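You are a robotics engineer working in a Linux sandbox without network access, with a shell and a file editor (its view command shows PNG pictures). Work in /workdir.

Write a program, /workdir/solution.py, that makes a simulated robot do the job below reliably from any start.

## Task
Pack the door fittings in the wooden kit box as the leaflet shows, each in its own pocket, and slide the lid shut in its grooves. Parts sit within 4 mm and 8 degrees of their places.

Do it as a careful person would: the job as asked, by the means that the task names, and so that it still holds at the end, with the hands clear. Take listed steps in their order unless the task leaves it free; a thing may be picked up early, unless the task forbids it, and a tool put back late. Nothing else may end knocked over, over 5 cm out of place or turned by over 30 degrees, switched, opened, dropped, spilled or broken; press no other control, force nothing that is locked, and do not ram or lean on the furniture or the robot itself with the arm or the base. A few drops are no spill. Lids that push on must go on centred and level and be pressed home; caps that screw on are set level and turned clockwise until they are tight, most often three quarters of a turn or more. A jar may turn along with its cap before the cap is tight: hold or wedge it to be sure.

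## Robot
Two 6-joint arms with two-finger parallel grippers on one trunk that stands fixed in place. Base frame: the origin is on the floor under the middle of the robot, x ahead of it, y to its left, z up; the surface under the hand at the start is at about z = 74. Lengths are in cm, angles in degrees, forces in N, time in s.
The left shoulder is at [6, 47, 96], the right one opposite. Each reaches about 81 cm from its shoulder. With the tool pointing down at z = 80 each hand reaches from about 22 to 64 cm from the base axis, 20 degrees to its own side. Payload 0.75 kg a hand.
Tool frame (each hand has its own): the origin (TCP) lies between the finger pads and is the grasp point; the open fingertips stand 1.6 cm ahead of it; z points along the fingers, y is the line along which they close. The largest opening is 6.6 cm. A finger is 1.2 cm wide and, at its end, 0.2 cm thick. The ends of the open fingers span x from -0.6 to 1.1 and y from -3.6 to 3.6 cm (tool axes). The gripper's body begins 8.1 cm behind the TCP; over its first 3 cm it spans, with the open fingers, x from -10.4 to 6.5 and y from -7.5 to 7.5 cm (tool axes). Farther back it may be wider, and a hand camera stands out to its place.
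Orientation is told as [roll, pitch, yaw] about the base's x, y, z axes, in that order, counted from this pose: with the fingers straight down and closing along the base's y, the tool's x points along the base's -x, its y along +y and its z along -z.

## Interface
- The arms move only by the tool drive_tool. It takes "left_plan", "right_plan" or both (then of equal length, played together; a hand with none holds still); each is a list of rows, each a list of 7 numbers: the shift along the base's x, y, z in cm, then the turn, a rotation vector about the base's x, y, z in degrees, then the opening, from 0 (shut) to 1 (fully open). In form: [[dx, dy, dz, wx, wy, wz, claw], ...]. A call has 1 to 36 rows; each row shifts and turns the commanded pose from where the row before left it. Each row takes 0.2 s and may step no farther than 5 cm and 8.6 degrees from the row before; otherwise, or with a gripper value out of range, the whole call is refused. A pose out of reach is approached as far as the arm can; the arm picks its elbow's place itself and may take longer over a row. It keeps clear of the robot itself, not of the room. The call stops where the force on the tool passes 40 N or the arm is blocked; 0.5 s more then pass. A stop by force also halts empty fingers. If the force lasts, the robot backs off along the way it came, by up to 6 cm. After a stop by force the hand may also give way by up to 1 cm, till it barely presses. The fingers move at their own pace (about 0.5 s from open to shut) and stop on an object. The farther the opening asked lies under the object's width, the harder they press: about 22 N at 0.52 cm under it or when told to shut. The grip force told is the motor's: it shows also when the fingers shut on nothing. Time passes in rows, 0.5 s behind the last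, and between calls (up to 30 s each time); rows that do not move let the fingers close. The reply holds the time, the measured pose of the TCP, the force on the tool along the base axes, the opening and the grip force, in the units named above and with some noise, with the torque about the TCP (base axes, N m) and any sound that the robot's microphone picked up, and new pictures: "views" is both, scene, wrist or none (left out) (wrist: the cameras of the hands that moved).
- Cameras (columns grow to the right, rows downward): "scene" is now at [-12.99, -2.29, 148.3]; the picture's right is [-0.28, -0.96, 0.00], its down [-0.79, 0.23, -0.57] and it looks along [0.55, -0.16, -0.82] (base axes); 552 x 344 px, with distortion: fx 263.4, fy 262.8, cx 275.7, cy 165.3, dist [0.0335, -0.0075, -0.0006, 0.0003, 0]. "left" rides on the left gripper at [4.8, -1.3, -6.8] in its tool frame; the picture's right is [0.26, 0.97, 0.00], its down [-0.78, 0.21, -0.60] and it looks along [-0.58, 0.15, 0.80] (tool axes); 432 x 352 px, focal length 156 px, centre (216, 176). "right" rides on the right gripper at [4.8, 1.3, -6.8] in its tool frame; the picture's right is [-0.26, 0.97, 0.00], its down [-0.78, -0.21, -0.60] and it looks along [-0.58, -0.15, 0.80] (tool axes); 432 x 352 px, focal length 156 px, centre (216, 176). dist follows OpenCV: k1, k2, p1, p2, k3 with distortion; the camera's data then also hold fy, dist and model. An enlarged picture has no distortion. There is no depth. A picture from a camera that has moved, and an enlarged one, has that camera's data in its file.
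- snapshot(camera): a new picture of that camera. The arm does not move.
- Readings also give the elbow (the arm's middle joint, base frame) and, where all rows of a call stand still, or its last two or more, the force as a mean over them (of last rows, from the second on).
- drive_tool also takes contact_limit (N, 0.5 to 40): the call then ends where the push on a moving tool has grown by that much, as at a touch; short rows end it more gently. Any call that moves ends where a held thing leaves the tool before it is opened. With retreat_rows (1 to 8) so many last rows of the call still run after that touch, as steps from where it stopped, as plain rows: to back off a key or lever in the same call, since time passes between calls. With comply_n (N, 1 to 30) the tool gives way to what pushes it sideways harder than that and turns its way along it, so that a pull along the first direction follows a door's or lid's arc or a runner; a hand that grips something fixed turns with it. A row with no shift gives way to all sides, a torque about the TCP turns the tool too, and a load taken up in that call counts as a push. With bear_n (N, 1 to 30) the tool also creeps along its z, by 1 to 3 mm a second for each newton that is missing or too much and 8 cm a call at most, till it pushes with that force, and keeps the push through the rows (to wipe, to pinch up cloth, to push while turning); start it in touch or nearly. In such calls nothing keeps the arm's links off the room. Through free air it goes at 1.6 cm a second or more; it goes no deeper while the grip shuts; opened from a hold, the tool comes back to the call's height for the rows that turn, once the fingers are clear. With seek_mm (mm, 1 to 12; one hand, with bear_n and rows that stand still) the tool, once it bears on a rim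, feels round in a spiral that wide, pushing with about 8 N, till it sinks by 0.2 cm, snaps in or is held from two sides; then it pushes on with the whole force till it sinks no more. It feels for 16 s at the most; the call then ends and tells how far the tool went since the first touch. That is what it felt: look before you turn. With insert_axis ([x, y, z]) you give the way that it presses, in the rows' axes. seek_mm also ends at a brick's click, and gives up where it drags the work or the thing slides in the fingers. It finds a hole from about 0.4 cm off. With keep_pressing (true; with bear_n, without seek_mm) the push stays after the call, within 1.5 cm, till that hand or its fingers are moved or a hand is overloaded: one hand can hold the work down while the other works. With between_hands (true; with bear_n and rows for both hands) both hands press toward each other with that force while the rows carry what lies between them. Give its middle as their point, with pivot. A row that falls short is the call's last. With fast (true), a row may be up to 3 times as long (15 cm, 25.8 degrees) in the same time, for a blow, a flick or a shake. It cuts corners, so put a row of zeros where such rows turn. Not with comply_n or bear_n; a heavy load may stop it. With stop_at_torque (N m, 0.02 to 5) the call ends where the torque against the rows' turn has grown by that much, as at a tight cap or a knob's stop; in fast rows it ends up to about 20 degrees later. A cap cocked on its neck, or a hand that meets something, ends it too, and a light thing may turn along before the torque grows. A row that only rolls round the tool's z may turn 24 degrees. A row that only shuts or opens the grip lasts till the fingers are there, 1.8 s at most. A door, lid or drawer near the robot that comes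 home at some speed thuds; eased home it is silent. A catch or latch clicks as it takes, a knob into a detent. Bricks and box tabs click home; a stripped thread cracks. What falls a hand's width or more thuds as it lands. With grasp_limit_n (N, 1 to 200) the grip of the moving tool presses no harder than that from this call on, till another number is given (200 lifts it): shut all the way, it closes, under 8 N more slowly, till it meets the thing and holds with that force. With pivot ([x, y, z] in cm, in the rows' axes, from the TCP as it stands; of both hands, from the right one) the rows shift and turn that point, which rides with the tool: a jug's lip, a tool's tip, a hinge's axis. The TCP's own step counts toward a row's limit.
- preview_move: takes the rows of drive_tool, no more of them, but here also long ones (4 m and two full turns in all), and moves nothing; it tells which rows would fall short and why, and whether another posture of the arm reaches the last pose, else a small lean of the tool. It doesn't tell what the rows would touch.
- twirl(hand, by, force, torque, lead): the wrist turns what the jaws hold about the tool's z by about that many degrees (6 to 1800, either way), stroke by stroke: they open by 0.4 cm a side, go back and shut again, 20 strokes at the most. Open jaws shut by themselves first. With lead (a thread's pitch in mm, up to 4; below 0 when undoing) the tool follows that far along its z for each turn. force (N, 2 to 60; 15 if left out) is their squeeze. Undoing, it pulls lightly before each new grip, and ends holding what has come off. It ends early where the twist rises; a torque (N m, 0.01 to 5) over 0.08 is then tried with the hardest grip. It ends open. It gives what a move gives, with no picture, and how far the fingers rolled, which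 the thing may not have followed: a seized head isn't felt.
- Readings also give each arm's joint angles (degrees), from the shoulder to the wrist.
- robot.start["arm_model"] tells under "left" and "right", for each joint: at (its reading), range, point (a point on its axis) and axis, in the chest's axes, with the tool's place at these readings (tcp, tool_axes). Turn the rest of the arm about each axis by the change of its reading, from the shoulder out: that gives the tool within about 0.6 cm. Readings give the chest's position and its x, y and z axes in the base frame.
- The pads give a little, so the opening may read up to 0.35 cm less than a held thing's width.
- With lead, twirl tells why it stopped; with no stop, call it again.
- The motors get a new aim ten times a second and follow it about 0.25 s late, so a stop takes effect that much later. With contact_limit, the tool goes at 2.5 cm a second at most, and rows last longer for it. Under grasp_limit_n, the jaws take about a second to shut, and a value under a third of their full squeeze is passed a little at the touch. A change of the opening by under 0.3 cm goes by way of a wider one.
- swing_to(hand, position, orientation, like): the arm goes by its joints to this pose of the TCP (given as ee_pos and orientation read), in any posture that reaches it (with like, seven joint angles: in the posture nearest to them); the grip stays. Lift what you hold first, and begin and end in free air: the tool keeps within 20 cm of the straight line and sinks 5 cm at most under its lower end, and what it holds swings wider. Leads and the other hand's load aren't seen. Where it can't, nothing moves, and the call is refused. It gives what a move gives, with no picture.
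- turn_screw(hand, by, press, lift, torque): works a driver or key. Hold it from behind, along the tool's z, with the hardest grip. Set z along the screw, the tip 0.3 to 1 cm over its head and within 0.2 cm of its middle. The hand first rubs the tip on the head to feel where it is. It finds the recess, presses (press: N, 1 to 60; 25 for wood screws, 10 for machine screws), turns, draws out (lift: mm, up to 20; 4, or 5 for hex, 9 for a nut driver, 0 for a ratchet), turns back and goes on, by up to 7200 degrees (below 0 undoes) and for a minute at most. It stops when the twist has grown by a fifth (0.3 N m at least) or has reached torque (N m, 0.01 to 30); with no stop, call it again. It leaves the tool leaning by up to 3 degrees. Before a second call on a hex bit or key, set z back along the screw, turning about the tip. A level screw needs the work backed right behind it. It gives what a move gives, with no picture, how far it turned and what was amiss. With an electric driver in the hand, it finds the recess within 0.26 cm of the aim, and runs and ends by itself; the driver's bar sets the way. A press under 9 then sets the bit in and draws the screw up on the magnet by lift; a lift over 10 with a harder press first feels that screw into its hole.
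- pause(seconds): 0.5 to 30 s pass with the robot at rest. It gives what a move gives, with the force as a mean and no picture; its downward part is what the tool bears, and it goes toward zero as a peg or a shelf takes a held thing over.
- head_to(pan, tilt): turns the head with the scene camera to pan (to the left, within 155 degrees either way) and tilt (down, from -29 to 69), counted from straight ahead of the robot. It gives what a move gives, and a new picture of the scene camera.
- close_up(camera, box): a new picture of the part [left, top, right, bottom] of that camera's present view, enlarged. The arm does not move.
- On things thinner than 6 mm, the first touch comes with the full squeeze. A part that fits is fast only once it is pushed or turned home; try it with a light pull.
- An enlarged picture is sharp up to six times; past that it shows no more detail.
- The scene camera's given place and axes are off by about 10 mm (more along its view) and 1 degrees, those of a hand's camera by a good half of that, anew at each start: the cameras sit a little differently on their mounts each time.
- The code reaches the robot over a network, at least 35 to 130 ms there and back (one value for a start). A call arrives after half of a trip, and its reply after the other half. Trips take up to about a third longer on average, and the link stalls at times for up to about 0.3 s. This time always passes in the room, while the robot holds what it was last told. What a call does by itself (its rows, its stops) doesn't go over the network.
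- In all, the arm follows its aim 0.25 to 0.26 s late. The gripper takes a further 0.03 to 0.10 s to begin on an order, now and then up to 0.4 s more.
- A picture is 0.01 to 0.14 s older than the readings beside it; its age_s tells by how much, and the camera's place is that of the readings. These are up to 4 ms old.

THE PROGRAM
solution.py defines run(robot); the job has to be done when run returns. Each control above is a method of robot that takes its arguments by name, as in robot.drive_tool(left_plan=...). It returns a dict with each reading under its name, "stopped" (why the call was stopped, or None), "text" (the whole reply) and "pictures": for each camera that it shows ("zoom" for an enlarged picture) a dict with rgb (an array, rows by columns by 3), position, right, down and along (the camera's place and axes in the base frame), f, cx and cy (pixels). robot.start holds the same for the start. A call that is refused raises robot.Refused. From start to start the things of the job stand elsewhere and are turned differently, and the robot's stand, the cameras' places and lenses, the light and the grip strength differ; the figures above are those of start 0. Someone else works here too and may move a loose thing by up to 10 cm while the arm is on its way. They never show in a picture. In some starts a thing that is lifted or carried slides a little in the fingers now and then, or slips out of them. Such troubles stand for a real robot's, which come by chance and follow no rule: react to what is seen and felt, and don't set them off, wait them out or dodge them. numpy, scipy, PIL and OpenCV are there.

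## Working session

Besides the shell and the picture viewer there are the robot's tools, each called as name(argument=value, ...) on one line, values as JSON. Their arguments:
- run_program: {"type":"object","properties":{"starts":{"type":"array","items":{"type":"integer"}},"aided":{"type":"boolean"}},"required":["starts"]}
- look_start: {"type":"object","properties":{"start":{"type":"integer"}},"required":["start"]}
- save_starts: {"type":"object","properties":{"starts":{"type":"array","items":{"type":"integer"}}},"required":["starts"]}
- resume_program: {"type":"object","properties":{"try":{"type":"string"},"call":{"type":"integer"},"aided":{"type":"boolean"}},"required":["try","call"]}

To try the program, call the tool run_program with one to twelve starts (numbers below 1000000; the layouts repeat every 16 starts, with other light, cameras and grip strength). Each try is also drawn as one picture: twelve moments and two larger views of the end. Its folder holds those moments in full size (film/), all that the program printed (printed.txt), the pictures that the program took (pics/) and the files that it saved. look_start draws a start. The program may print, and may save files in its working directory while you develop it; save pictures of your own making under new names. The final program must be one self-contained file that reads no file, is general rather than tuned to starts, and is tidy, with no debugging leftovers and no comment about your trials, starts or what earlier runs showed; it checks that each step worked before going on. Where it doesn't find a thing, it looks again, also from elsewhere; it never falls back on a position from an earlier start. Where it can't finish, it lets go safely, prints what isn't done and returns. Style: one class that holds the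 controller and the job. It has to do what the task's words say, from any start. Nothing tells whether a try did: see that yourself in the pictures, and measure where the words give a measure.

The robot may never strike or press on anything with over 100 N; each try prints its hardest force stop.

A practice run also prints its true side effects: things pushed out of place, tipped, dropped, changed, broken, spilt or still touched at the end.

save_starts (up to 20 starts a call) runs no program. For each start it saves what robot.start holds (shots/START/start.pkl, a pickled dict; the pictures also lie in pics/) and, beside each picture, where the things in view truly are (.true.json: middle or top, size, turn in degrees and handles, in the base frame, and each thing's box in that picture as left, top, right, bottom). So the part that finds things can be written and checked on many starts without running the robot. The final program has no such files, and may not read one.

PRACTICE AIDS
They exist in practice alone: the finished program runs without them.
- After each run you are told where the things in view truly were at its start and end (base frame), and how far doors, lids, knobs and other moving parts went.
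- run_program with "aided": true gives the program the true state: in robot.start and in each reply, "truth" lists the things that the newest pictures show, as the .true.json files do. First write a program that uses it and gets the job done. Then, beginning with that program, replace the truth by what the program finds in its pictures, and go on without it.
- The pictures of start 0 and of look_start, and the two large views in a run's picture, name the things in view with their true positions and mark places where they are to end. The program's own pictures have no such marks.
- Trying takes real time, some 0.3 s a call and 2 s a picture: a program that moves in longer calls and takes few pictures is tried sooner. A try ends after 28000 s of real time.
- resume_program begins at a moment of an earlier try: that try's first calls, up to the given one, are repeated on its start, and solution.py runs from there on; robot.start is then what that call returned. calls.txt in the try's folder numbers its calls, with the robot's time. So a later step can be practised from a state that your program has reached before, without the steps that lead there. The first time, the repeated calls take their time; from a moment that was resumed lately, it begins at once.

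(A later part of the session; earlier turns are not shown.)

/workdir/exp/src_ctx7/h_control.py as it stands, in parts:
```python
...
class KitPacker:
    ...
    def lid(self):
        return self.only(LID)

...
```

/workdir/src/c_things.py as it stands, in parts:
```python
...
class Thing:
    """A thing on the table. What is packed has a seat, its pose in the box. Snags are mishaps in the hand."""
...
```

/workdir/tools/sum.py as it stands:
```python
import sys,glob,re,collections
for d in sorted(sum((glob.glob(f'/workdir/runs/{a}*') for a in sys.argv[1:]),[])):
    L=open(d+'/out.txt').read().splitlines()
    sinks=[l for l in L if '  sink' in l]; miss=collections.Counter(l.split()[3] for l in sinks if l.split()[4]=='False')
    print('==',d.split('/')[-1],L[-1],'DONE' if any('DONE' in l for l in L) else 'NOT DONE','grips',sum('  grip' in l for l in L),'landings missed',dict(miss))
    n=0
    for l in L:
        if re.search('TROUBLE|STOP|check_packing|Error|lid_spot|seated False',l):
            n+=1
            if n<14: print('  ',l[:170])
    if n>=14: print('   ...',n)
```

resume_program(try="026_start9", call=338, aided=true)

```text
start 9: the program ran to its end; ended at 703 s after 29 calls; force stops 0; side effects: none; picture: runs/027_start9/film.png
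truly, at the start (base frame, cm): wooden kit box middle [58.2, 7.2, 77.4], turned -92.0 degrees; sliding lid middle [36.7, 5.4, 75.2], turned -90.0 degrees; wall spacer middle [30.9, 37.7, 75.9], turned 80.0 degrees; wall spacer middle [32.4, 31.0, 75.9], turned -169.0 degrees; wall spacer middle [64.1, 25.8, 75.9], turned -176.0 degrees; wall spacer middle [44.1, 37.8, 75.9], turned -133.0 degrees; coach screw middle [53.0, 40.0, 76.0], turned -92.0 degrees; coach screw middle [60.0, 38.9, 74.6], turned -171.0 degrees; coach screw middle [42.2, 25.7, 74.6], turned -44.0 degrees; coach screw middle [63.1, 31.2, 74.6], turned 79.0 degrees; track stop middle [72.9, -17.4, 75.8], turned -11.0 degrees; track stop middle [45.0, -19.6, 75.8], turned -51.0 degrees; anti-jump disc middle [55.3, -12.2, 74.9], turned -39.0 degrees; anti-jump disc middle [61.0, -31.5, 74.9], turned 88.0 degrees; floor guide middle [56.8, -22.0, 75.7], turned 39.0 degrees; wax pot middle [44.5, -32.0, 76.3], turned -101.0 degrees
truly, at the end (base frame, cm): wooden kit box middle [48.3, -3.0, 77.4], turned -87.0 degrees; sliding lid middle [47.9, -3.0, 80.8], turned -87.0 degrees; wall spacer middle [53.1, 8.6, 76.5], turned -51.0 degrees; wall spacer middle [53.3, 3.9, 76.5], turned 167.0 degrees; wall spacer middle [53.6, -0.7, 76.5], turned -157.0 degrees; wall spacer middle [53.9, -5.3, 76.5], turned 157.0 degrees; coach screw middle [44.0, 8.6, 76.0], turned -87.0 degrees; coach screw middle [44.3, 3.0, 76.0], turned -87.0 degrees; coach screw middle [44.2, 5.8, 76.0], turned -87.0 degrees; coach screw middle [44.5, 0.2, 76.0], turned -87.0 degrees; track stop middle [48.5, -5.7, 76.4], turned -87.0 degrees; anti-jump disc middle [43.2, -9.6, 76.1], turned 88.0 degrees; anti-jump disc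 middle [43.0, -4.4, 76.1], turned 119.0 degrees; floor guide middle [43.6, -14.5, 76.3], turned -87.0 degrees
```

```bash
cd /workdir; cut -c1-200 runs/027_start9/out.txt
```

```text
[339 636]     fit 339_001_box 0.96 863 [ 0.   -0.    0.01  0.   -0.   -0.02]
[339 636]     fit 339_002_pot 0.87 159 [-0.06 -0.04 -0.04  0.07 -0.06 -0.04]
[339 636]   sits True [ 0.04 -0.06 -0.04] 0
[339 636]     fit 339_003_disc 0.97 114 [-0.03  0.05 -0.02 -0.05  0.04  0.01]
[339 636]   sits True [-0.05 -0.03 -0.02] 0
[339 636]     fit 339_004_disc 0.97 117 [-0.04 -0.08 -0.03  0.07  0.06  0.02]
[339 636]   sits True [ 0.08 -0.04 -0.03] 0
[339 636]     fit 339_005_stop 1.00 183 [-0.06 -0.08 -0.04 -0.01 -0.02 -0.06]
[339 636]   sits True [ 0.08 -0.06 -0.04] 0
[339 636]     fit 339_006_stop 0.99 170 [ 0.03  0.06  0.02 -0.02 -0.05 -0.14]
[339 636]   sits True [-0.06  0.03  0.02] 0
[339 636]     fit 339_007_spacer 0.88 84 [ 0.   -0.    0.   -0.03 -0.03 -0.02]
[339 636]   sits True [0. 0. 0.] 0
[339 636]     fit 339_008_spacer 0.90 97 [-0.03  0.02 -0.02 -0.03 -0.08  0.01]
[339 636]   sits True [-0.02 -0.03 -0.02] 0
[339 636]     fit 339_009_spacer 0.88 98 [-0.    0.04  0.01 -0.22 -0.1  -0.01]
[339 636]   sits True [-0.04  0.    0.01] 0
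[339 636]     fit 339_010_screw 0.99 114 [ 0.04 -0.09  0.02  0.02 -0.09  0.09]
[339 636]   sits True [0.09 0.04 0.02] 0
[339 636]     fit 339_011_screw 1.00 102 [ 0.03 -0.07  0.01  0.05 -0.04 -0.09]
[339 636]   sits True [0.07 0.03 0.01] 0
[339 636]     fit 339_012_screw 1.00 114 [ 0.03 -0.06  0.01  0.03 -0.04 -0.03]
[339 636]   sits True [0.06 0.03 0.01] 0
[339 636]     fit 339_013_screw 1.00 68 [ 0.02 -0.07 -0.   -0.   -0.05 -0.07]
[339 636]   sits True [ 0.07  0.02 -0.  ] 0
[339 636]     fit 339_014_guide 0.91 139 [-0.07 -0.02 -0.04  0.29  0.03  0.05]
[339 636]   sits True [ 0.02 -0.07 -0.04] 0
[339 636]     fit 339_015_spacer 0.85 105 [ 0.05 -0.06  0.03  0.01  0.05  0.02]
[339 636]   sits True [0.06 0.05 0.03] 0
[339 636]   check_packing empty 0 TRUE-OFF []
[339 636] CK 339 lid
[341 650]     fit 341_016_box 0.84 408 [-0.12 -0.16  0.01 -0.16 -0.16  0.14]
[342 653]   settle miss(tool) [ 0.13  0.01 -0.06] [ 0.16 -0.05 -0.42]
[343 654]   grip box at [35.62  3.7  74.  ] right cost 3.1 tilt 9 final True op 2.6->0.86 held-plan [ 0.1   0.   -0.1   0.    0.15  0.  ]
[347 661]     fit 347_017_box 0.89 466 [0.33 0.13 0.08 0.08 0.06 0.67]
[348 665]     fit 348_018_lid 0.96 222 [-0.03 -0.01  0.07  0.37  0.38  0.15]
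[349 668]   settle miss(tool) [ 0.08  0.05 -0.01] [-0.06 -0.09 -0.09]
[350 669]   grip lid at [ 31.4  -33.05  74.  ] right cost 2.4 tilt 20 final True op 3.3->1.53 held-plan [0.11 0.   0.   0.   0.03 0.  ]
[351 674]     fit 351_019_lid 0.81 127 [ 0.03 -0.04 -0.05  0.07 -0.12 -0.2 ]
[351 674]     fit 351_020_lid 0.80 127 [ 0.03 -0.05 -0.05  0.09 -0.11 -0.15]
[352 674]     fit 352_021_lid 0.93 146 [-0.06  0.03 -0.   -0.05 -0.06  0.03]
[352 674]     fit 352_022_box 0.94 628 [ 0.12  0.02  0.   -0.   -0.   -0.1 ]
[352 674]   watch_lid nose [ 0.26 -1.45  0.67] rot [ 0.21 -0.44 -0.19] box [48.7  -3.27] -87.8 TRUE [ 0.17 -1.44  0.63] 0.0 1
[354 677]     fit 354_023_lid 0.87 180 [-0.08 -0.01 -0.   -0.02 -0.04 -0.14]
[354 677]     fit 354_024_box 0.94 606 [ 0.02  0.01  0.   -0.   -0.    0.  ]
[354 677]   watch_lid nose [-0.51 -1.53  0.59] rot [-0.14 -0.02  3.85] box [48.72 -3.26] -87.8 TRUE [-0.03 -1.43  0.63] 4.0 0
[356 681]     fit 356_025_lid 0.78 285 [-0.07  0.03 -0.    0.01 -0.19  0.32]
[356 681]     fit 356_026_box 0.92 499 [-0.   -0.01  0.   -0.   -0.   -0.02]
[356 681]   watch_lid nose [0.07 1.45 0.65] rot [0.41 0.31 0.88] box [48.72 -3.27] -87.8 TRUE [0.22 1.57 0.53] 1.0 1
[358 685]     fit 358_027_lid 0.76 272 [-0.09 -0.02 -0.    0.08 -0.78 -0.02]
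[358 685]     fit 358_028_box 0.91 376 [ 0.01  0.01  0.   -0.   -0.   -0.01]
[358 685]   watch_lid nose [0.1  4.66 0.09] rot [-0.4   0.15 -0.15] box [48.73 -3.26] -87.8 TRUE [-0.    4.88  0.13] 0.0 0
[360 688]     fit 360_029_lid 0.74 256 [-0.01 -0.02 -0.    0.   -0.    0.05]
[360 688]     fit 360_030_box 0.92 264 [ 0.01  0.    0.   -0.   -0.    0.05]
[360 688]   watch_lid nose [ 0.02 10.89 -0.  ] rot [ 0.    0.   -0.01] box [48.74 -3.26] -87.8 TRUE [-0.08 10.99  0.03] 0.0 0
[362 692]     fit 362_031_lid 0.96 221 [ 0.03 -0.02 -0.   -0.    0.   -0.03]
[362 692]     fit 362_032_box 0.99 358 [-0.02 -0.    0.01  0.   -0.   -0.04]
[362 692]   watch_lid nose [ 0.02 17.83 -0.01] rot [-0.   -0.    0.01] box [48.72 -3.26] -87.8 TRUE [-0.02 17.9   0.03] 0.0 0
[367 703]     fit 367_033_lid 0.96 323 [-0.   -0.06  0.    0.   -0.   -0.01]
[367 703]     fit 367_034_box 0.99 554 [ 0.   -0.03  0.01 -0.   -0.   -0.01]
[367 703]   watch_lid nose [ 0.03 17.8  -0.01] rot [-0.    0.    0.01] box [48.72 -3.29] -87.9 TRUE [-0.02 17.9   0.03] 0.0 0
[367 703] DONE
[367 703] END real 145 cpu 12
```

```bash
cd /workdir; echo '{}' > dev.json
```

```text
(no output)
```

run_program(starts=[0,1,6,10,11,12,13,14,15,18,19,24], aided=true)

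```text
start 0: the program did not end by itself; ended at 236 s after 88 calls; force stops 0; side effects: none; picture: runs/028_start0/film.png
truly, at the start (base frame, cm): wooden kit box middle [59.1, -4.6, 77.4], turned -87.0 degrees; sliding lid middle [36.0, -5.3, 75.2], turned -91.0 degrees; wall spacer middle [29.4, 29.0, 75.9], turned -141.0 degrees; wall spacer middle [34.7, 28.0, 75.9], turned -63.0 degrees; wall spacer middle [28.2, 12.9, 75.9], turned 19.0 degrees; wall spacer middle [40.1, 25.1, 75.9], turned -42.0 degrees; coach screw middle [54.6, 25.0, 75.2], turned 173.0 degrees; coach screw middle [43.0, 16.6, 74.6], turned 124.0 degrees; coach screw middle [57.6, 32.1, 74.6], turned -91.0 degrees; coach screw middle [60.5, 13.4, 74.6], turned 89.0 degrees; track stop middle [40.0, -32.8, 75.8], turned -47.0 degrees; track stop middle [32.8, -35.4, 75.8], turned -106.0 degrees; anti-jump disc middle [56.2, -25.3, 74.9], turned 16.0 degrees; anti-jump disc middle [58.2, -35.0, 74.9], turned -40.0 degrees; floor guide middle [70.1, -43.5, 75.7], turned -75.0 degrees; wax pot middle [66.6, -24.4, 76.3], turned 95.0 degrees
truly, at the end (base frame, cm): wooden kit box middle [34.9, -6.2, 77.4], turned -90.0 degrees; sliding lid middle [32.3, -42.7, 75.2], turned -90.0 degrees; wall spacer middle [29.4, 29.0, 75.9], turned -141.0 degrees; wall spacer middle [34.7, 28.0, 75.9], turned -63.0 degrees; wall spacer middle [28.2, 12.9, 75.9], turned 19.0 degrees; wall spacer middle [40.1, 25.1, 75.9], turned -42.0 degrees; coach screw middle [54.6, 25.0, 75.2], turned 173.0 degrees; coach screw middle [43.0, 16.6, 74.6], turned 124.0 degrees; coach screw middle [31.3, 5.7, 76.0], turned -90.0 degrees; coach screw middle [60.5, 13.4, 74.6], turned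 89.0 degrees; track stop middle [48.3, -32.0, 75.8], turned -90.0 degrees; track stop middle [50.4, -41.4, 75.8], turned -90.0 degrees; anti-jump disc middle [56.2, -25.3, 74.9], turned 16.0 degrees; anti-jump disc middle [58.2, -35.0, 74.9], turned -40.0 degrees; floor guide middle [70.1, -43.5, 75.7], turned -75.0 degrees; wax pot middle [66.6, -24.4, 76.3], turned 95.0 degrees

start 1: the program ran to its end; ended at 1043 s after 461 calls; force stops 0; side effects: none; picture: runs/028_start1/film.png
truly, at the start (base frame, cm): wooden kit box middle [61.1, -4.4, 77.4], turned 88.0 degrees; sliding lid middle [36.2, -4.5, 75.2], turned -89.0 degrees; wall spacer middle [33.6, 21.5, 75.9], turned 154.0 degrees; wall spacer middle [43.5, 19.3, 75.9], turned -159.0 degrees; wall spacer middle [30.0, 15.2, 75.9], turned -120.0 degrees; wall spacer middle [43.0, 13.7, 75.9], turned -45.0 degrees; coach screw middle [33.9, 26.9, 74.6], turned -97.0 degrees; coach screw middle [62.2, 20.8, 74.6], turned -103.0 degrees; coach screw middle [49.0, 32.7, 74.6], turned -79.0 degrees; coach screw middle [61.3, 13.4, 74.6], turned -86.0 degrees; track stop middle [52.4, -30.0, 75.8], turned -150.0 degrees; track stop middle [61.0, -37.4, 75.8], turned 142.0 degrees; anti-jump disc middle [46.0, -33.1, 74.9], turned 157.0 degrees; anti-jump disc middle [65.0, -29.3, 74.9], turned -58.0 degrees; floor guide middle [50.9, -23.9, 75.7], turned 114.0 degrees; wax pot middle [37.0, -32.5, 76.3], turned -146.0 degrees
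truly, at the end (base frame, cm): wooden kit box middle [34.7, -8.2, 77.4], turned 87.0 degrees; sliding lid middle [35.1, -8.3, 80.8], turned -93.0 degrees; wall spacer middle [28.8, -14.5, 76.5], turned -159.0 degrees; wall spacer middle [29.1, -10.0, 76.5], turned 125.0 degrees; wall spacer middle [28.6, -19.1, 76.5], turned 14.0 degrees; wall spacer middle [29.3, -5.3, 76.5], turned -111.0 degrees; coach screw middle [38.3, -11.9, 76.0], turned 87.0 degrees; coach screw middle [37.7, -20.2, 76.0], turned 87.0 degrees; track stop middle [34.6, -5.5, 76.4], turned 87.0 degrees; track stop middle [34.9, 1.6, 76.4], turned -93.0 degrees; anti-jump disc middle [40.0, -7.3, 76.1], turned -177.0 degrees; anti-jump disc middle [40.2, -2.3, 76.1], turned -29.0 degrees; floor guide middle [40.4, 2.7, 76.3], turned -93.0 degrees; wax pot middle [29.9, 2.1, 76.9], turned -106.0 degrees

start 6: the program ran to its end; ended at 918 s after 392 calls; force stops 1, the hardest at 40 N; side effects: none; picture: runs/028_start6/film.png
truly, at the start (base frame, cm): wooden kit box middle [54.5, -0.3, 77.4], turned -93.0 degrees; sliding lid middle [32.6, -4.1, 75.2], turned -95.0 degrees; wall spacer middle [32.5, 36.4, 75.9], turned -34.0 degrees; wall spacer middle [36.0, 27.3, 75.9], turned 162.0 degrees; wall spacer middle [40.2, 19.2, 75.9], turned -92.0 degrees; wall spacer middle [32.7, 21.5, 75.9], turned -146.0 degrees; coach screw middle [27.5, 21.1, 74.6], turned 174.0 degrees; coach screw middle [58.6, 29.8, 74.6], turned -85.0 degrees; coach screw middle [51.6, 35.2, 74.6], turned 90.0 degrees; coach screw middle [57.8, 22.9, 74.6], turned 150.0 degrees; track stop middle [58.7, -20.7, 75.8], turned 113.0 degrees; track stop middle [52.5, -38.5, 75.8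], turned -114.0 degrees; anti-jump disc middle [37.0, -36.3, 74.9], turned -81.0 degrees; anti-jump disc middle [26.1, -34.1, 74.9], turned -26.0 degrees; floor guide middle [41.1, -29.4, 75.7], turned -84.0 degrees; wax pot middle [60.3, -33.5, 76.3], turned -171.0 degrees
truly, at the end (base frame, cm): wooden kit box middle [48.0, -5.3, 77.4], turned -89.0 degrees; sliding lid middle [47.6, -5.2, 80.8], turned -89.0 degrees; wall spacer middle [53.4, -7.7, 76.5], turned 95.0 degrees; wall spacer middle [53.3, -3.2, 76.5], turned -168.0 degrees; coach screw middle [44.2, 3.6, 76.0], turned -89.0 degrees; coach screw middle [44.2, 0.8, 76.0], turned -89.0 degrees; coach screw middle [44.3, -2.0, 76.0], turned -89.0 degrees; coach screw middle [44.1, 6.4, 76.0], turned -89.0 degrees; track stop middle [48.3, -15.3, 76.4], turned 91.0 degrees; track stop middle [48.1, -8.0, 76.4], turned -89.0 degrees; anti-jump disc middle [42.8, -11.6, 76.1], turned -96.0 degrees; anti-jump disc middle [42.7, -6.7, 76.1], turned -37.0 degrees; floor guide middle [42.9, -16.7, 76.3], turned -89.0 degrees; wax pot middle [53.4, -15.3, 76.9], turned -132.0 degrees; nylon wheel middle [29.0, -90.5, 74.9], turned -90.0 degrees

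start 10: the program ran to its end; ended at 735 s after 395 calls; force stops 0; side effects: none; picture: runs/028_start10/film.png
truly, at the start (base frame, cm): wooden kit box middle [59.6, 6.9, 77.4], turned -96.0 degrees; sliding lid middle [36.5, 7.3, 75.2], turned -90.0 degrees; wall spacer middle [31.1, 40.8, 75.9], turned -1.0 degrees; wall spacer middle [44.7, 35.6, 75.9], turned 11.0 degrees; wall spacer middle [44.0, 29.2, 75.9], turned -8.0 degrees; wall spacer middle [37.0, 25.5, 75.9], turned 27.0 degrees; coach screw middle [31.3, 27.2, 74.6], turned -3.0 degrees; coach screw middle [55.3, 41.7, 74.6], turned 86.0 degrees; coach screw middle [35.0, 34.3, 74.6], turned -76.0 degrees; coach screw middle [61.5, 31.3, 74.6], turned -49.0 degrees; track stop middle [53.0, -13.5, 75.8], turned -121.0 degrees; track stop middle [68.7, -18.1, 75.8], turned -11.0 degrees; anti-jump disc middle [44.4, -29.8, 74.9], turned -13.0 degrees; anti-jump disc middle [42.5, -17.9, 74.9], turned -13.0 degrees; floor guide middle [51.8, -23.4, 75.7], turned 158.0 degrees; wax pot middle [36.5, -12.0, 76.3], turned 153.0 degrees
truly, at the end (base frame, cm): wooden kit box middle [48.6, -3.9, 77.4], turned -88.0 degrees; sliding lid middle [48.2, -3.8, 80.8], turned -88.0 degrees; wall spacer middle [54.3, -6.2, 76.5], turned 0.0 degrees; wall spacer middle [54.0, 3.0, 76.5], turned -13.0 degrees; wall spacer middle [54.1, -1.7, 76.5], turned -10.0 degrees; wall spacer middle [53.8, 7.6, 76.5], turned -108.0 degrees; coach screw middle [44.6, 7.8, 76.0], turned -88.0 degrees; coach screw middle [44.7, 4.9, 76.0], turned -88.0 degrees; track stop middle [49.0, -6.5, 76.4], turned -88.0 degrees; track stop middle [49.2, -13.8, 76.4], turned 92.0 degrees; anti-jump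 disc middle [43.7, -10.4, 76.1], turned 16.0 degrees; anti-jump disc middle [43.4, -5.3, 76.1], turned -5.0 degrees; floor guide middle [43.8, -15.4, 76.3], turned 92.0 degrees; wax pot middle [54.3, -13.7, 76.9], turned -125.0 degrees

start 11: the program ran to its end; ended at 761 s after 373 calls; force stops 0; side effects: none; picture: runs/028_start11/film.png
truly, at the start (base frame, cm): wooden kit box middle [61.3, 8.1, 77.4], turned -93.0 degrees; sliding lid middle [38.0, 5.5, 75.2], turned -98.0 degrees; wall spacer middle [29.3, 28.8, 75.9], turned 140.0 degrees; wall spacer middle [45.3, 25.0, 75.9], turned 97.0 degrees; wall spacer middle [35.8, 27.1, 75.9], turned 115.0 degrees; wall spacer middle [41.4, 37.3, 75.9], turned 145.0 degrees; coach screw middle [53.6, 41.5, 74.6], turned 106.0 degrees; coach screw middle [43.2, 29.9, 74.6], turned 75.0 degrees; coach screw middle [62.7, 30.7, 74.6], turned 6.0 degrees; coach screw middle [32.5, 39.1, 74.6], turned 60.0 degrees; track stop middle [57.0, -12.6, 75.8], turned -8.0 degrees; track stop middle [51.6, -23.5, 75.8], turned 44.0 degrees; anti-jump disc middle [46.5, -15.3, 74.9], turned 62.0 degrees; anti-jump disc middle [40.4, -29.8, 74.9], turned -32.0 degrees; floor guide middle [38.2, -18.3, 75.7], turned 40.0 degrees; wax pot middle [31.6, -33.3, 76.3], turned -164.0 degrees
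truly, at the end (base frame, cm): wooden kit box middle [48.4, -2.7, 77.4], turned -87.0 degrees; sliding lid middle [48.0, -2.6, 80.8], turned -87.0 degrees; wall spacer middle [53.9, -5.0, 76.5], turned 110.0 degrees; wall spacer middle [53.3, 8.7, 76.5], turned -39.0 degrees; wall spacer middle [53.7, -0.3, 76.5], turned 109.0 degrees; wall spacer middle [53.5, 4.2, 76.5], turned 110.0 degrees; coach screw middle [44.6, 0.5, 76.0], turned -87.0 degrees; coach screw middle [44.5, 3.3, 76.0], turned -87.0 degrees; track stop middle [49.0, -12.6, 76.4], turned 93.0 degrees; track stop middle [48.7, -5.3, 76.4], turned -87.0 degrees; anti-jump disc middle [43.3, -9.1, 76.1], turned 94.0 degrees; anti-jump disc middle [43.2, -4.2, 76.1], turned -8.0 degrees; wax pot middle [54.1, -12.4, 76.9], turned -89.0 degrees

start 12: the program ran to its end; ended at 895 s after 449 calls; force stops 0; side effects: none; picture: runs/028_start12/film.png
truly, at the start (base frame, cm): wooden kit box middle [59.5, -11.7, 77.4], turned -83.0 degrees; sliding lid middle [36.9, -10.7, 75.2], turned -91.0 degrees; wall spacer middle [35.2, 16.1, 75.9], turned 121.0 degrees; wall spacer middle [30.9, 9.8, 75.9], turned 144.0 degrees; wall spacer middle [47.3, 22.8, 75.9], turned 111.0 degrees; wall spacer middle [41.3, 8.7, 75.9], turned 110.0 degrees; coach screw middle [38.6, 23.6, 74.6], turned 89.0 degrees; coach screw middle [42.6, 15.1, 74.6], turned 70.0 degrees; coach screw middle [67.3, 12.3, 74.6], turned -48.0 degrees; coach screw middle [46.0, 27.8, 74.6], turned -88.0 degrees; track stop middle [55.8, -34.9, 75.8], turned -31.0 degrees; track stop middle [63.6, -40.8, 75.8], turned -102.0 degrees; anti-jump disc middle [49.3, -42.9, 74.9], turned 127.0 degrees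; anti-jump disc middle [31.5, -31.3, 74.9], turned -99.0 degrees; floor guide middle [37.5, -47.1, 75.7], turned 168.0 degrees; wax pot middle [41.3, -40.8, 76.3], turned 0.0 degrees
truly, at the end (base frame, cm): wooden kit box middle [34.9, -8.9, 77.4], turned -90.0 degrees; sliding lid middle [29.7, -49.9, 75.2], turned -78.0 degrees; wall spacer middle [40.3, -2.3, 76.5], turned 62.0 degrees; wall spacer middle [40.3, -7.0, 76.5], turned 59.0 degrees; wall spacer middle [40.5, 2.2, 76.5], turned -25.0 degrees; wall spacer middle [40.3, -11.5, 76.5], turned 145.0 degrees; coach screw middle [31.2, -2.7, 76.0], turned -89.0 degrees; coach screw middle [31.3, 3.0, 76.0], turned -90.0 degrees; coach screw middle [67.3, 12.3, 74.6], turned -48.0 degrees; coach screw middle [31.3, 0.1, 76.0], turned -90.0 degrees; track stop middle [35.0, -11.6, 76.4], turned -90.0 degrees; track stop middle [34.9, -18.9, 76.4], turned 90.0 degrees; anti-jump disc middle [29.6, -10.0, 76.1], turned 160.0 degrees; anti-jump disc middle [29.5, -15.2, 76.1], turned -78.0 degrees; floor guide middle [29.7, -20.2, 76.3], turned 90.0 degrees; wax pot middle [40.1, -18.9, 76.9], turned 68.0 degrees
Not done: the lid is not shut. Still to be packed: 1 x coach screw. Last trouble: None.

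start 13: the program ran to its end; ended at 976 s after 410 calls; force stops 1, the hardest at 46 N; side effects: none; picture: runs/028_start13/film.png
truly, at the start (base frame, cm): wooden kit box middle [54.8, 6.8, 77.4], turned -95.0 degrees; sliding lid middle [32.5, 5.1, 75.2], turned -87.0 degrees; wall spacer middle [26.7, 24.8, 75.9], turned -16.0 degrees; wall spacer middle [26.7, 33.0, 75.9], turned -55.0 degrees; wall spacer middle [32.6, 26.5, 75.9], turned -110.0 degrees; wall spacer middle [26.8, 39.0, 75.9], turned -61.0 degrees; coach screw middle [48.2, 42.6, 76.0], turned -90.0 degrees; coach screw middle [37.5, 38.3, 74.6], turned -87.0 degrees; coach screw middle [55.8, 36.5, 74.6], turned 160.0 degrees; coach screw middle [42.6, 29.7, 74.6], turned -126.0 degrees; track stop middle [41.7, -28.8, 75.8], turned -48.0 degrees; track stop middle [50.1, -14.1, 75.8], turned -121.0 degrees; anti-jump disc middle [29.6, -28.0, 74.9], turned 158.0 degrees; anti-jump disc middle [70.1, -19.8, 74.9], turned -106.0 degrees; floor guide middle [41.2, -17.7, 75.7], turned 92.0 degrees; wax pot middle [28.0, -19.4, 76.3], turned 145.0 degrees
truly, at the end (base frame, cm): wooden kit box middle [31.6, 4.0, 77.4], turned -99.0 degrees; sliding lid middle [32.4, -23.4, 75.2], turned 0.0 degrees; wall spacer middle [26.7, 24.8, 75.9], turned -16.0 degrees; wall spacer middle [26.7, 33.0, 75.9], turned -55.0 degrees; wall spacer middle [32.6, 26.5, 75.9], turned -110.0 degrees; wall spacer middle [26.8, 39.0, 75.9], turned -61.0 degrees; coach screw middle [48.2, 42.6, 76.0], turned -90.0 degrees; coach screw middle [30.0, 16.3, 76.0], turned -99.0 degrees; coach screw middle [55.8, 36.5, 74.6], turned 160.0 degrees; coach screw middle [42.6, 29.7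, 74.6], turned -126.0 degrees; track stop middle [54.1, -21.6, 75.8], turned -90.0 degrees; track stop middle [50.1, -14.1, 75.8], turned -121.0 degrees; anti-jump disc middle [50.4, -29.4, 74.9], turned 150.0 degrees; anti-jump disc middle [70.1, -19.8, 74.9], turned -106.0 degrees; floor guide middle [29.6, -5.5, 76.8], turned -23.0 degrees; wax pot middle [51.2, -37.7, 76.3], turned 130.0 degrees
Not done: the lid is not shut. Still to be packed: 3 x coach screw, 1 x floor guide, 2 x anti-jump disc, 2 x track stop, 1 x wax pot, 4 x wall spacer. Last trouble: the fingers do not get round the box.

start 14: the program ran to its end; ended at 830 s after 425 calls; force stops 0; side effects: none; picture: runs/028_start14/film.png
truly, at the start (base frame, cm): wooden kit box middle [58.8, -9.5, 77.4], turned -84.0 degrees; sliding lid middle [37.3, -6.2, 75.2], turned -90.0 degrees; wall spacer middle [39.4, 13.0, 75.9], turned 75.0 degrees; wall spacer middle [41.1, 20.1, 75.9], turned -44.0 degrees; wall spacer middle [28.3, 13.6, 75.9], turned 14.0 degrees; wall spacer middle [39.6, 30.4, 75.9], turned -162.0 degrees; coach screw middle [50.7, 31.8, 74.6], turned -83.0 degrees; coach screw middle [59.8, 20.6, 74.6], turned -5.0 degrees; coach screw middle [34.0, 23.1, 74.6], turned -128.0 degrees; coach screw middle [53.2, 17.4, 76.0], turned -90.0 degrees; track stop middle [33.3, -30.6, 75.8], turned 100.0 degrees; track stop middle [48.1, -40.6, 75.8], turned -49.0 degrees; anti-jump disc middle [31.7, -41.2, 74.9], turned -166.0 degrees; anti-jump disc middle [40.0, -41.5, 74.9], turned -161.0 degrees; floor guide middle [49.8, -32.0, 75.7], turned -103.0 degrees; wax pot middle [68.5, -32.3, 76.3], turned 64.0 degrees
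truly, at the end (base frame, cm): wooden kit box middle [49.0, -8.2, 77.4], turned -88.0 degrees; sliding lid middle [48.6, -8.1, 80.8], turned -88.0 degrees; wall spacer middle [54.5, -10.5, 76.5], turned 150.0 degrees; wall spacer middle [54.4, -5.9, 76.5], turned -102.0 degrees; wall spacer middle [54.1, 3.2, 76.5], turned 61.0 degrees; coach screw middle [45.1, -2.1, 76.0], turned -88.0 degrees; coach screw middle [45.2, -4.9, 76.0], turned -87.0 degrees; coach screw middle [44.9, 3.4, 76.0], turned -88.0 degrees; coach screw middle [44.9, 0.6, 76.0], turned -87.0 degrees; track stop middle [49.3, -10.9, 76.4], turned -88.0 degrees; track stop middle [49.5, -18.1, 76.4], turned 92.0 degrees; anti-jump disc middle [43.7, -9.5, 76.1], turned -128.0 degrees; anti-jump disc middle [43.9, -14.8, 76.1], turned -114.0 degrees; floor guide middle [44.2, -19.7, 76.3], turned 92.0 degrees; wax pot middle [54.6, -18.0, 76.9], turned -19.0 degrees

start 15: the program did not end by itself; ended at 228 s after 83 calls; force stops 0; side effects: kit screw3 is still touched; picture: runs/028_start15/film.png
truly, at the start (base frame, cm): wooden kit box middle [59.7, -4.5, 77.4], turned -94.0 degrees; sliding lid middle [37.7, -6.3, 75.2], turned -90.0 degrees; wall spacer middle [43.2, 21.2, 75.9], turned -55.0 degrees; wall spacer middle [43.3, 13.7, 75.9], turned 1.0 degrees; wall spacer middle [32.5, 27.2, 75.9], turned 36.0 degrees; wall spacer middle [36.8, 20.8, 75.9], turned -116.0 degrees; coach screw middle [55.3, 28.1, 76.0], turned -94.0 degrees; coach screw middle [62.9, 14.4, 74.6], turned -79.0 degrees; coach screw middle [44.4, 30.7, 74.6], turned 72.0 degrees; coach screw middle [63.2, 23.4, 74.6], turned 171.0 degrees; track stop middle [63.8, -43.1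, 75.8], turned 149.0 degrees; track stop middle [54.7, -32.0, 75.8], turned -165.0 degrees; anti-jump disc middle [32.2, -28.0, 74.9], turned 1.0 degrees; anti-jump disc middle [45.3, -43.1, 74.9], turned 132.0 degrees; floor guide middle [50.7, -25.1, 75.7], turned 45.0 degrees; wax pot middle [69.2, -37.0, 76.3], turned -81.0 degrees
truly, at the end (base frame, cm): wooden kit box middle [35.2, -3.1, 77.4], turned -92.0 degrees; sliding lid middle [32.1, -42.7, 75.2], turned -91.0 degrees; wall spacer middle [43.2, 21.2, 75.9], turned -55.0 degrees; wall spacer middle [32.5, 27.2, 75.9], turned 36.0 degrees; wall spacer middle [36.8, 20.8, 75.9], turned -116.0 degrees; coach screw middle [55.3, 28.1, 76.0], turned -94.0 degrees; coach screw middle [62.9, 14.4, 74.6], turned -79.0 degrees; coach screw middle [44.4, 30.7, 74.6], turned 72.0 degrees; coach screw middle [31.9, 8.8, 76.2], turned -90.0 degrees; track stop middle [63.8, -43.1, 75.8], turned 149.0 degrees; track stop middle [54.7, -32.0, 75.8], turned -165.0 degrees; anti-jump disc middle [47.2, -30.6, 74.9], turned -6.0 degrees; anti-jump disc middle [45.3, -43.1, 74.9], turned 132.0 degrees; floor guide middle [50.7, -25.1, 75.7], turned 45.0 degrees; wax pot middle [69.2, -37.0, 76.3], turned -81.0 degrees; screw rest middle [54.9, 23.0, 75.0], turned -94.0 degrees

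start 18: the program ran to its end; ended at 895 s after 456 calls; force stops 0; side effects: none; picture: runs/028_start18/film.png
truly, at the start (base frame, cm): wooden kit box middle [64.5, -10.9, 77.4], turned -96.0 degrees; sliding lid middle [40.7, -15.9, 75.2], turned -91.0 degrees; wall spacer middle [48.2, 18.9, 75.9], turned -108.0 degrees; wall spacer middle [35.4, 23.9, 75.9], turned 99.0 degrees; wall spacer middle [38.7, 4.1, 75.9], turned -113.0 degrees; wall spacer middle [44.9, 24.5, 75.9], turned 102.0 degrees; coach screw middle [68.3, 16.7, 74.6], turned 72.0 degrees; coach screw middle [58.2, 19.2, 76.0], turned -90.0 degrees; coach screw middle [47.9, 10.7, 74.6], turned 154.0 degrees; coach screw middle [55.5, 26.5, 74.6], turned -85.0 degrees; track stop middle [60.2, -33.1, 75.8], turned 96.0 degrees; track stop middle [41.9, -36.4, 75.8], turned 17.0 degrees; anti-jump disc middle [49.6, -39.5, 74.9], turned 95.0 degrees; anti-jump disc middle [44.7, -48.6, 74.9], turned -152.0 degrees; floor guide middle [71.9, -33.5, 75.7], turned -50.0 degrees; wax pot middle [65.7, -36.9, 76.3], turned -20.0 degrees
truly, at the end (base frame, cm): wooden kit box middle [48.3, -10.7, 77.4], turned -88.0 degrees; sliding lid middle [47.9, -10.7, 80.8], turned -88.0 degrees; wall spacer middle [53.5, -4.0, 76.5], turned -147.0 degrees; wall spacer middle [53.7, -8.6, 76.5], turned 63.0 degrees; wall spacer middle [53.3, 0.8, 76.5], turned -35.0 degrees; coach screw middle [44.5, -7.5, 76.0], turned -88.0 degrees; coach screw middle [44.2, -1.9, 76.0], turned -88.0 degrees; coach screw middle [44.4, -4.7, 76.0], turned -88.0 degrees; track stop middle [48.6, -13.4, 76.4], turned -88.0 degrees; track stop middle [48.8, -20.7, 76.4], turned 92.0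 degrees; anti-jump disc middle [43.1, -12.1, 76.1], turned 102.0 degrees; anti-jump disc middle [43.3, -17.2, 76.1], turned -149.0 degrees; floor guide middle [43.6, -22.2, 76.3], turned -88.0 degrees; wax pot middle [54.0, -20.6, 76.9], turned -26.0 degrees

start 19: the program ran to its end; ended at 886 s after 385 calls; force stops 0; side effects: none; picture: runs/028_start19/film.png
truly, at the start (base frame, cm): wooden kit box middle [55.8, 0.7, 77.4], turned -93.0 degrees; sliding lid middle [34.6, -1.1, 75.2], turned -88.0 degrees; wall spacer middle [40.5, 21.2, 75.9], turned -8.0 degrees; wall spacer middle [63.7, 24.4, 75.9], turned -110.0 degrees; wall spacer middle [31.4, 27.9, 75.9], turned 32.0 degrees; wall spacer middle [29.1, 19.8, 75.9], turned -144.0 degrees; coach screw middle [48.3, 32.5, 76.0], turned -89.0 degrees; coach screw middle [48.4, 29.1, 76.0], turned -89.0 degrees; coach screw middle [44.1, 37.3, 74.6], turned -90.0 degrees; coach screw middle [39.0, 30.1, 74.6], turned -85.0 degrees; track stop middle [33.9, -25.4, 75.8], turned 30.0 degrees; track stop middle [39.9, -24.6, 75.8], turned -73.0 degrees; anti-jump disc middle [55.2, -24.8, 74.9], turned 11.0 degrees; anti-jump disc middle [43.8, -36.8, 74.9], turned 167.0 degrees; floor guide middle [29.7, -39.5, 75.7], turned 84.0 degrees; wax pot middle [47.0, -24.5, 76.3], turned 132.0 degrees
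truly, at the end (base frame, cm): wooden kit box middle [48.8, -2.0, 77.4], turned -91.0 degrees; sliding lid middle [48.4, -1.9, 80.8], turned 89.0 degrees; wall spacer middle [54.4, 4.5, 76.5], turned -65.0 degrees; wall spacer middle [54.3, -4.7, 76.5], turned -68.0 degrees; wall spacer middle [54.4, -0.1, 76.5], turned 122.0 degrees; coach screw middle [45.3, 4.2, 76.0], turned -91.0 degrees; coach screw middle [45.3, 1.4, 76.0], turned -91.0 degrees; coach screw middle [45.4, 7.0, 76.0], turned -91.0 degrees; track stop middle [48.9, -4.8, 76.4], turned -91.0 degrees; track stop middle [48.8, -12.0, 76.4], turned 88.0 degrees; anti-jump disc middle [43.5, -3.2, 76.1], turned 13.0 degrees; anti-jump disc middle [43.4, -8.1, 76.1], turned 159.0 degrees; floor guide middle [43.4, -13.2, 76.3], turned 89.0 degrees; nylon wheel middle [29.0, -90.5, 74.9], turned -90.0 degrees

start 24: the program ran to its end; ended at 1798 s after 755 calls; force stops 0; side effects: none; picture: runs/028_start24/film.png
truly, at the start (base frame, cm): wooden kit box middle [59.0, -6.5, 77.4], turned -85.0 degrees; sliding lid middle [37.2, -4.0, 75.2], turned -91.0 degrees; wall spacer middle [33.6, 16.6, 75.9], turned -40.0 degrees; wall spacer middle [71.1, 20.9, 75.9], turned 149.0 degrees; wall spacer middle [45.4, 18.4, 75.9], turned -1.0 degrees; wall spacer middle [39.9, 19.2, 75.9], turned -46.0 degrees; coach screw middle [29.1, 19.5, 74.6], turned 1.0 degrees; coach screw middle [64.7, 16.9, 74.6], turned 28.0 degrees; coach screw middle [46.3, 29.2, 74.6], turned 166.0 degrees; coach screw middle [33.0, 28.5, 74.6], turned -168.0 degrees; track stop middle [31.0, -23.4, 75.8], turned 19.0 degrees; track stop middle [69.3, -44.9, 75.8], turned 50.0 degrees;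 anti-jump disc middle [43.7, -28.5, 74.9], turned -30.0 degrees; anti-jump disc middle [46.2, -34.8, 74.9], turned 140.0 degrees; floor guide middle [64.1, -28.5, 75.7], turned -45.0 degrees; wax pot middle [28.9, -38.3, 76.3], turned 108.0 degrees
truly, at the end (base frame, cm): wooden kit box middle [34.7, -2.7, 77.4], turned -92.0 degrees; sliding lid middle [31.8, -42.9, 75.2], turned -85.0 degrees; wall spacer middle [40.1, -5.5, 76.5], turned 81.0 degrees; wall spacer middle [40.4, 3.8, 76.5], turned -160.0 degrees; wall spacer middle [45.4, 18.4, 75.9], turned -1.0 degrees; wall spacer middle [40.5, 8.3, 76.5], turned 177.0 degrees; coach screw middle [31.4, 9.2, 76.0], turned -92.0 degrees; coach screw middle [31.3, 0.8, 76.0], turned -92.0 degrees; coach screw middle [31.3, 3.6, 76.0], turned -92.0 degrees; coach screw middle [31.4, 6.4, 76.0], turned -92.0 degrees; track stop middle [34.8, -5.4, 76.4], turned -92.0 degrees; track stop middle [69.3, -44.9, 75.8], turned 50.0 degrees; anti-jump disc middle [29.3, -3.6, 76.1], turned -6.0 degrees; anti-jump disc middle [29.1, -8.9, 76.1], turned 171.0 degrees; floor guide middle [29.1, -13.8, 76.3], turned -92.0 degrees; wax pot middle [39.7, -12.9, 76.9], turned 28.0 degrees
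Not done: the lid is not shut. Still to be packed: 1 x track stop, 1 x wall spacer. Last trouble: there is no way to grip the wall spacer.
```

```bash
cd /workdir; for s in 0 15; do echo == $s; tail -8 runs/028_start$s/out.txt | cut -c1-220; cat runs/028_start$s/printed.txt | tail -5; tail -3 runs/028_start$s/calls.txt | cut -c1-200; done; python3 tools/sum.py 028
```

```text
== 0
[79 223]     fit 079_175_screw 0.46 37 [-0.15 -0.01 -0.3  -0.02 -3.05  5.5 ]
[82 230]   sink screw True 3 hover [ 0.02 -0.08] end [ 0.09  0.01 -0.04 -0.51 -0.09  0.57] rim 0.71 lift 0.0 [0.3, -0.01] Fz -3.2 tilt 2
[83 231]     fit 083_176_box 0.93 408 [-0.01 -0.01  0.05  0.09  0.02 -0.07]
[84 231]     fit 084_177_screw 0.69 68 [-0.04  0.01  0.05  0.01  0.48 -0.09]
[84 231]     fit 084_178_screw 0.60 52 [-0.05  0.06 -0.07  0.11  1.27 -0.11]
[84 231]   sits True [ 0.03 -0.01  0.  ] 0
[87 235]     fit 087_179_box 0.95 666 [-0.01 -0.01  0.04  0.21 -0.01  0.07]
[88 235]     fit 088_180_screw 0.70 64 [-0.06 -0.01  0.01 -0.   -0.26  1.  ]
86 233.9 s drive_tool
87 235.3 s drive_tool
88 235.6 s close_up
== 15
[76 216]     fit 076_160_screw 0.60 50 [-0.12 -0.02  0.    0.18  9.76  4.06]
[76 216]   sits False [ 0.03 -0.05 -0.04] 9
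[77 219]     fit 077_161_box 0.91 269 [-0.   -0.01 -0.05  0.42 -0.29 -0.01]
[78 219]     fit 078_162_screw 0.51 79 [-0.02  0.01 -0.01  0.02 -0.39  0.37]
[78 219]     fit 078_163_screw 0.74 120 [  0.06   0.03  -0.01  -0.37 -10.32  -4.23]
[79 221]     fit 079_164_box 0.92 281 [ 0.01  0.01 -0.05  0.44 -0.25  0.02]
[80 221]     fit 080_165_screw 0.74 120 [ 0.07  0.01 -0.03 -0.01  0.55  0.26]
[80 221]     fit 080_166_screw 0.75 121 [ 0.07  0.02 -0.04 -0.13  0.48  0.24]
81 223.8 s drive_tool
82 224.6 s drive_tool
83 227.8 s drive_tool
== 028_start0 [88 235]     fit 088_180_screw 0.70 64 [-0.06 -0.01  0.01 -0.   -0.26  1.  ] NOT DONE grips 5 landings missed {}
   [32 101]   lid_spot [ 32.5 -42.5] -90 inland 8.2 room 0.4
   [41 136]   lid_spot [ 32.5 -42.5] -90 inland 8.2 room 0.2
   [50 155]   lid_spot [ 32.5 -42.5] -90 inland 8.2 room 2.0
== 028_start1 [461 1043] END real 1947 cpu 118 DONE grips 24 landings missed {'screw': 3, 'stop': 3, 'pot': 2}
   [32 98]   lid_spot [ 32. -43.] -90 inland 8.2 room 2.2
   [41 132]   lid_spot [ 32. -43.] -90 inland 8.2 room 2.2
   [68 195] TROUBLE the fingers missed the coach screw in ['pack', 'take', 'g', 'grip']
   [267 644]   STOP stopped in row 9 (right hand): the held thing left the tool; the commanded pose is now the measured one
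   [267 644] TROUBLE stopped in row 9 (right hand): the held thing left the tool; the commanded pose is now the measured one in ['pack', 'insert', 'travel', 'follow']
   [434 975]   check_packing empty 0 TRUE-OFF ['coach screw [ 0.07 -0.29  0.  ] tilt 30']
== 028_start10 [395 735] END real 1563 cpu 95 DONE grips 20 landings missed {'disc': 2, 'stop': 5, 'spacer': 2}
   [32 97]   lid_spot [ 31.  -32.5] -78 inland 6.8 room 2.2
   [356 654]   check_packing empty 0 TRUE-OFF []
== 028_start11 [373 761] END real 1529 cpu 98 DONE grips 21 landings missed {'stop': 6}
   [32 101]   lid_spot [ 32.5 -32.5] -90 inland 8.2 room 0.8
   [41 138]   lid_spot [ 32.5 -32.5] -90 inland 8.2 room 0.8
   [50 156]   lid_spot [ 32.5 -32.5] -90 inland 8.2 room 0.8
   [60 176]   lid_spot [ 32.5 -32.5] -90 inland 8.2 room 2.0
   [345 696]   check_packing empty 0 TRUE-OFF []
== 028_start12 [449 895] END real 1761 cpu 144 NOT DONE grips 16 landings missed {'screw': 2, 'guide': 5, 'disc': 2, 'spacer': 1}
   [32 102]   lid_spot [ 30. -50.] -78 inland 5.8 room 1.2
   [42 134]   lid_spot [ 30. -50.] -78 inland 5.8 room 1.2
   [125 308] TROUBLE there is no way to grip the coach screw in ['persist', 'pack', 'pack', 'take']
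   [127 314] TROUBLE there is no way to touch the coach screw in ['g', 'free_up', 'g', 'drag']
   [135 323] TROUBLE there is no way to grip the coach screw in ['persist', 'pack', 'pack', 'take']
   [137 332] TROUBLE there is no way to touch the coach screw in ['g', 'free_up', 'g', 'drag']
   [144 336] TROUBLE there is no way to grip the coach screw in ['persist', 'pack', 'pack', 'take']
   [146 346] TROUBLE there is no way to touch the coach screw in ['g', 'free_up', 'g', 'drag']
   [153 350] TROUBLE there is no way to grip the coach screw in ['persist', 'pack', 'pack', 'take']
   [155 358] TROUBLE there is no way to touch the coach screw in ['g', 'free_up', 'g', 'drag']
   [373 793]   check_packing empty 1 TRUE-OFF ['coach screw [-0.05 -0.12  0.  ] tilt 30', 'coach screw [-2.75 -0.14  0.  ] tilt 0']
   [373 793] TROUBLE there is no way to grip the coach screw in ['persist', 'pack', 'pack', 'take']
   [375 800] TROUBLE there is no way to touch the coach screw in ['g', 'free_up', 'g', 'drag']
   ... 29
== 028_start13 [410 976] END real 1702 cpu 238 NOT DONE grips 8 landings missed {'screw': 1, 'guide': 2}
   [33 104]   lid_spot [ 28. -27.] -90 inland 6.5 room 1.5
   [43 135]   lid_spot [ 28. -27.] -90 inland 6.5 room 2.0
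   [53 154]   lid_spot [ 28. -27.] -90 inland 6.5 room 2.0
   [99 267] TROUBLE the wall spacer is not where it was in ['pack', 'take', 'sight_neighbours', 'sight']
   [99 267] TROUBLE the coach screw is not where it was in ['pack', 'take', 'sight_neighbours', 'sight']
   [103 281]   STOP stopped in row 16 (right hand): the force on the tool passed its limit at 46 N (the readings are from after the stop); the commanded pose is now the meas
   [103 281] TROUBLE stopped in row 16 (right hand): the force on the tool passed its limit at 46 N (the readings are from after the stop); the commanded pose is now the mea
   [112 294] TROUBLE there is no way to grip the coach screw in ['persist', 'pack', 'pack', 'take']
   [114 307] TROUBLE there is no way to touch the coach screw in ['g', 'free_up', 'g', 'drag']
   [121 310] TROUBLE there is no way to grip the coach screw in ['persist', 'pack', 'pack', 'take']
   [123 318] TROUBLE there is no way to touch the coach screw in ['g', 'free_up', 'g', 'drag']
   [130 322] TROUBLE there is no way to grip the coach screw in ['persist', 'pack', 'pack', 'take']
   [132 331] TROUBLE there is no way to touch the coach screw in ['g', 'free_up', 'g', 'drag']
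   ... 49
== 028_start14 [425 830] END real 1647 cpu 102 DONE grips 21 landings missed {'guide': 2, 'disc': 3, 'stop': 10, 'pot': 2, 'spacer': 4}
   [32 100]   lid_spot [ 31.5 -43. ] -90 inland 8.4 room 1.5
   [42 132]   lid_spot [ 31.5 -43. ] -90 inland 8.4 room 1.5
   [52 153]   lid_spot [ 31.5 -43. ] -90 inland 8.4 room 2.1
   [62 173]   lid_spot [ 31.5 -43. ] -90 inland 8.4 room 2.1
   [397 765]   check_packing empty 0 TRUE-OFF ['coach screw [ 0.05 -0.41  0.  ] tilt 0', 'wall spacer [-0.27 -0.18 -0.05] tilt 0']
== 028_start15 [80 221]     fit 080_166_screw 0.75 121 [ 0.07  0.02 -0.04 -0.13  0.48  0.24] NOT DONE grips 4 landings missed {}
   [32 102]   lid_spot [ 32.5 -42.5] -90 inland 8.0 room 2.0
   [42 136]   lid_spot [ 32.5 -42.5] -90 inland 8.0 room 2.0
   [63 194] TROUBLE the coach screw is not where it was in ['pack', 'take', 'sight_neighbours', 'sight']
== 028_start18 [456 894] END real 1734 cpu 114 DONE grips 24 landings missed {'screw': 2, 'disc': 1, 'stop': 4, 'spacer': 4}
   [32 98]   lid_spot [ 35.5 -38.5] -114 inland 6.0 room 2.1
   [37 122]   STOP stopped in row 9 (left hand): the held thing left the tool; the commanded pose is now the measured one
   [37 122] TROUBLE stopped in row 9 (left hand): the held thing left the tool; the commanded pose is now the measured one in ['g', 'set_down', 'travel', 'follow']
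   [46 134]   lid_spot [ 35.5 -38.5] -114 inland 6.0 room 2.1
   [56 160]   lid_spot [ 35.5 -37.5] -114 inland 6.0 room 2.9
   [67 196]   lid_spot [ 35.5 -37.5] -114 inland 6.0 room 2.9
   [76 216]   lid_spot [ 35.5 -37.5] -114 inland 6.0 room 4.3
   [309 631] TROUBLE the wall spacer is not where it was in ['pack', 'take', 'sight_neighbours', 'sight']
   [385 750] TROUBLE the wall spacer lies badly in the fingers in ['pack', 'pack', 'insert', 'aim_at']
   [420 816]   check_packing empty 0 TRUE-OFF ['wall spacer [-0.04  0.07 -0.05] tilt 180']
   [429 842] TROUBLE the lid is not where it was in ['close_lid', 'close_lid', 'take', 'sight']
== 028_start19 [385 886] END real 1734 cpu 109 DONE grips 21 landings missed {'guide': 1, 'disc': 1, 'stop': 1, 'spacer': 1}
   [32 100]   lid_spot [ 33.5 -24.5] -180 inland 12.2 room 0.2
   [41 136]   lid_spot [ 33.5 -24.5] -180 inland 12.2 room 0.2
   [43 142] TROUBLE the track stop is not where it was in ['make_room', 'move_aside', 'take', 'sight']
   [52 157]   lid_spot [ 33.5 -24.5] -180 inland 12.2 room 2.0
   [61 185]   lid_spot [ 33.5 -24.5] -180 inland 12.2 room 2.0
   [70 203]   lid_spot [ 33.5 -24.5] -180 inland 12.2 room 2.0
   [357 807]   check_packing empty 0 TRUE-OFF []
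== 028_start24 [755 1798] END real 2657 cpu 408 NOT DONE grips 15 landings missed {'guide': 2, 'disc': 1, 'stop': 1}
   [32 100]   lid_spot [ 33.  -42.5] -84 inland 7.6 room 0.0
   [41 131]   lid_spot [ 33.  -42.5] -84 inland 7.6 room 2.5
   [123 294] TROUBLE the coach screw is not where it was in ['pack', 'pack', 'take', 'sight']
   [135 324] TROUBLE the wall spacer is not where it was in ['pack', 'move_aside', 'take', 'sight']
   [229 501] TROUBLE the track stop is not where it was in ['pack', 'pack', 'take', 'sight']
   [262 571] TROUBLE the track stop is not where it was in ['pack', 'pack', 'take', 'sight']
   [273 602] TROUBLE the track stop is not where it was in ['pack', 'pack', 'take', 'sight']
   [284 628] TROUBLE the track stop is not where it was in ['pack', 'pack', 'take', 'sight']
   [295 653] TROUBLE the track stop is not where it was in ['pack', 'pack', 'take', 'sight']
   [306 678] TROUBLE the track stop is not where it was in ['pack', 'pack', 'take', 'sight']
   [317 703] TROUBLE the track stop is not where it was in ['pack', 'pack', 'take', 'sight']
   [328 728] TROUBLE the track stop is not where it was in ['pack', 'pack', 'take', 'sight']
   [339 754] TROUBLE the track stop is not where it was in ['pack', 'pack', 'take', 'sight']
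   ... 43
== 028_start6 [392 918] END real 1757 cpu 111 DONE grips 21 landings missed {'screw': 1, 'guide': 4, 'stop': 1}
   [32 102]   lid_spot [ 28. -36.] -90 inland 6.2 room 1.5
   [41 137]   lid_spot [ 28. -36.] -90 inland 6.2 room 1.5
   [50 158]   lid_spot [ 28. -36.] -90 inland 6.2 room 2.0
   [132 358] TROUBLE the fingers do not get round the coach screw in ['pack', 'take', 'g', 'grip']
   [150 399]   STOP stopped in row 2 (left hand): the force on the tool passed its limit at 40 N (the readings are from after the stop); the commanded pose is now the measur
   [363 839]   check_packing empty 0 TRUE-OFF []
```

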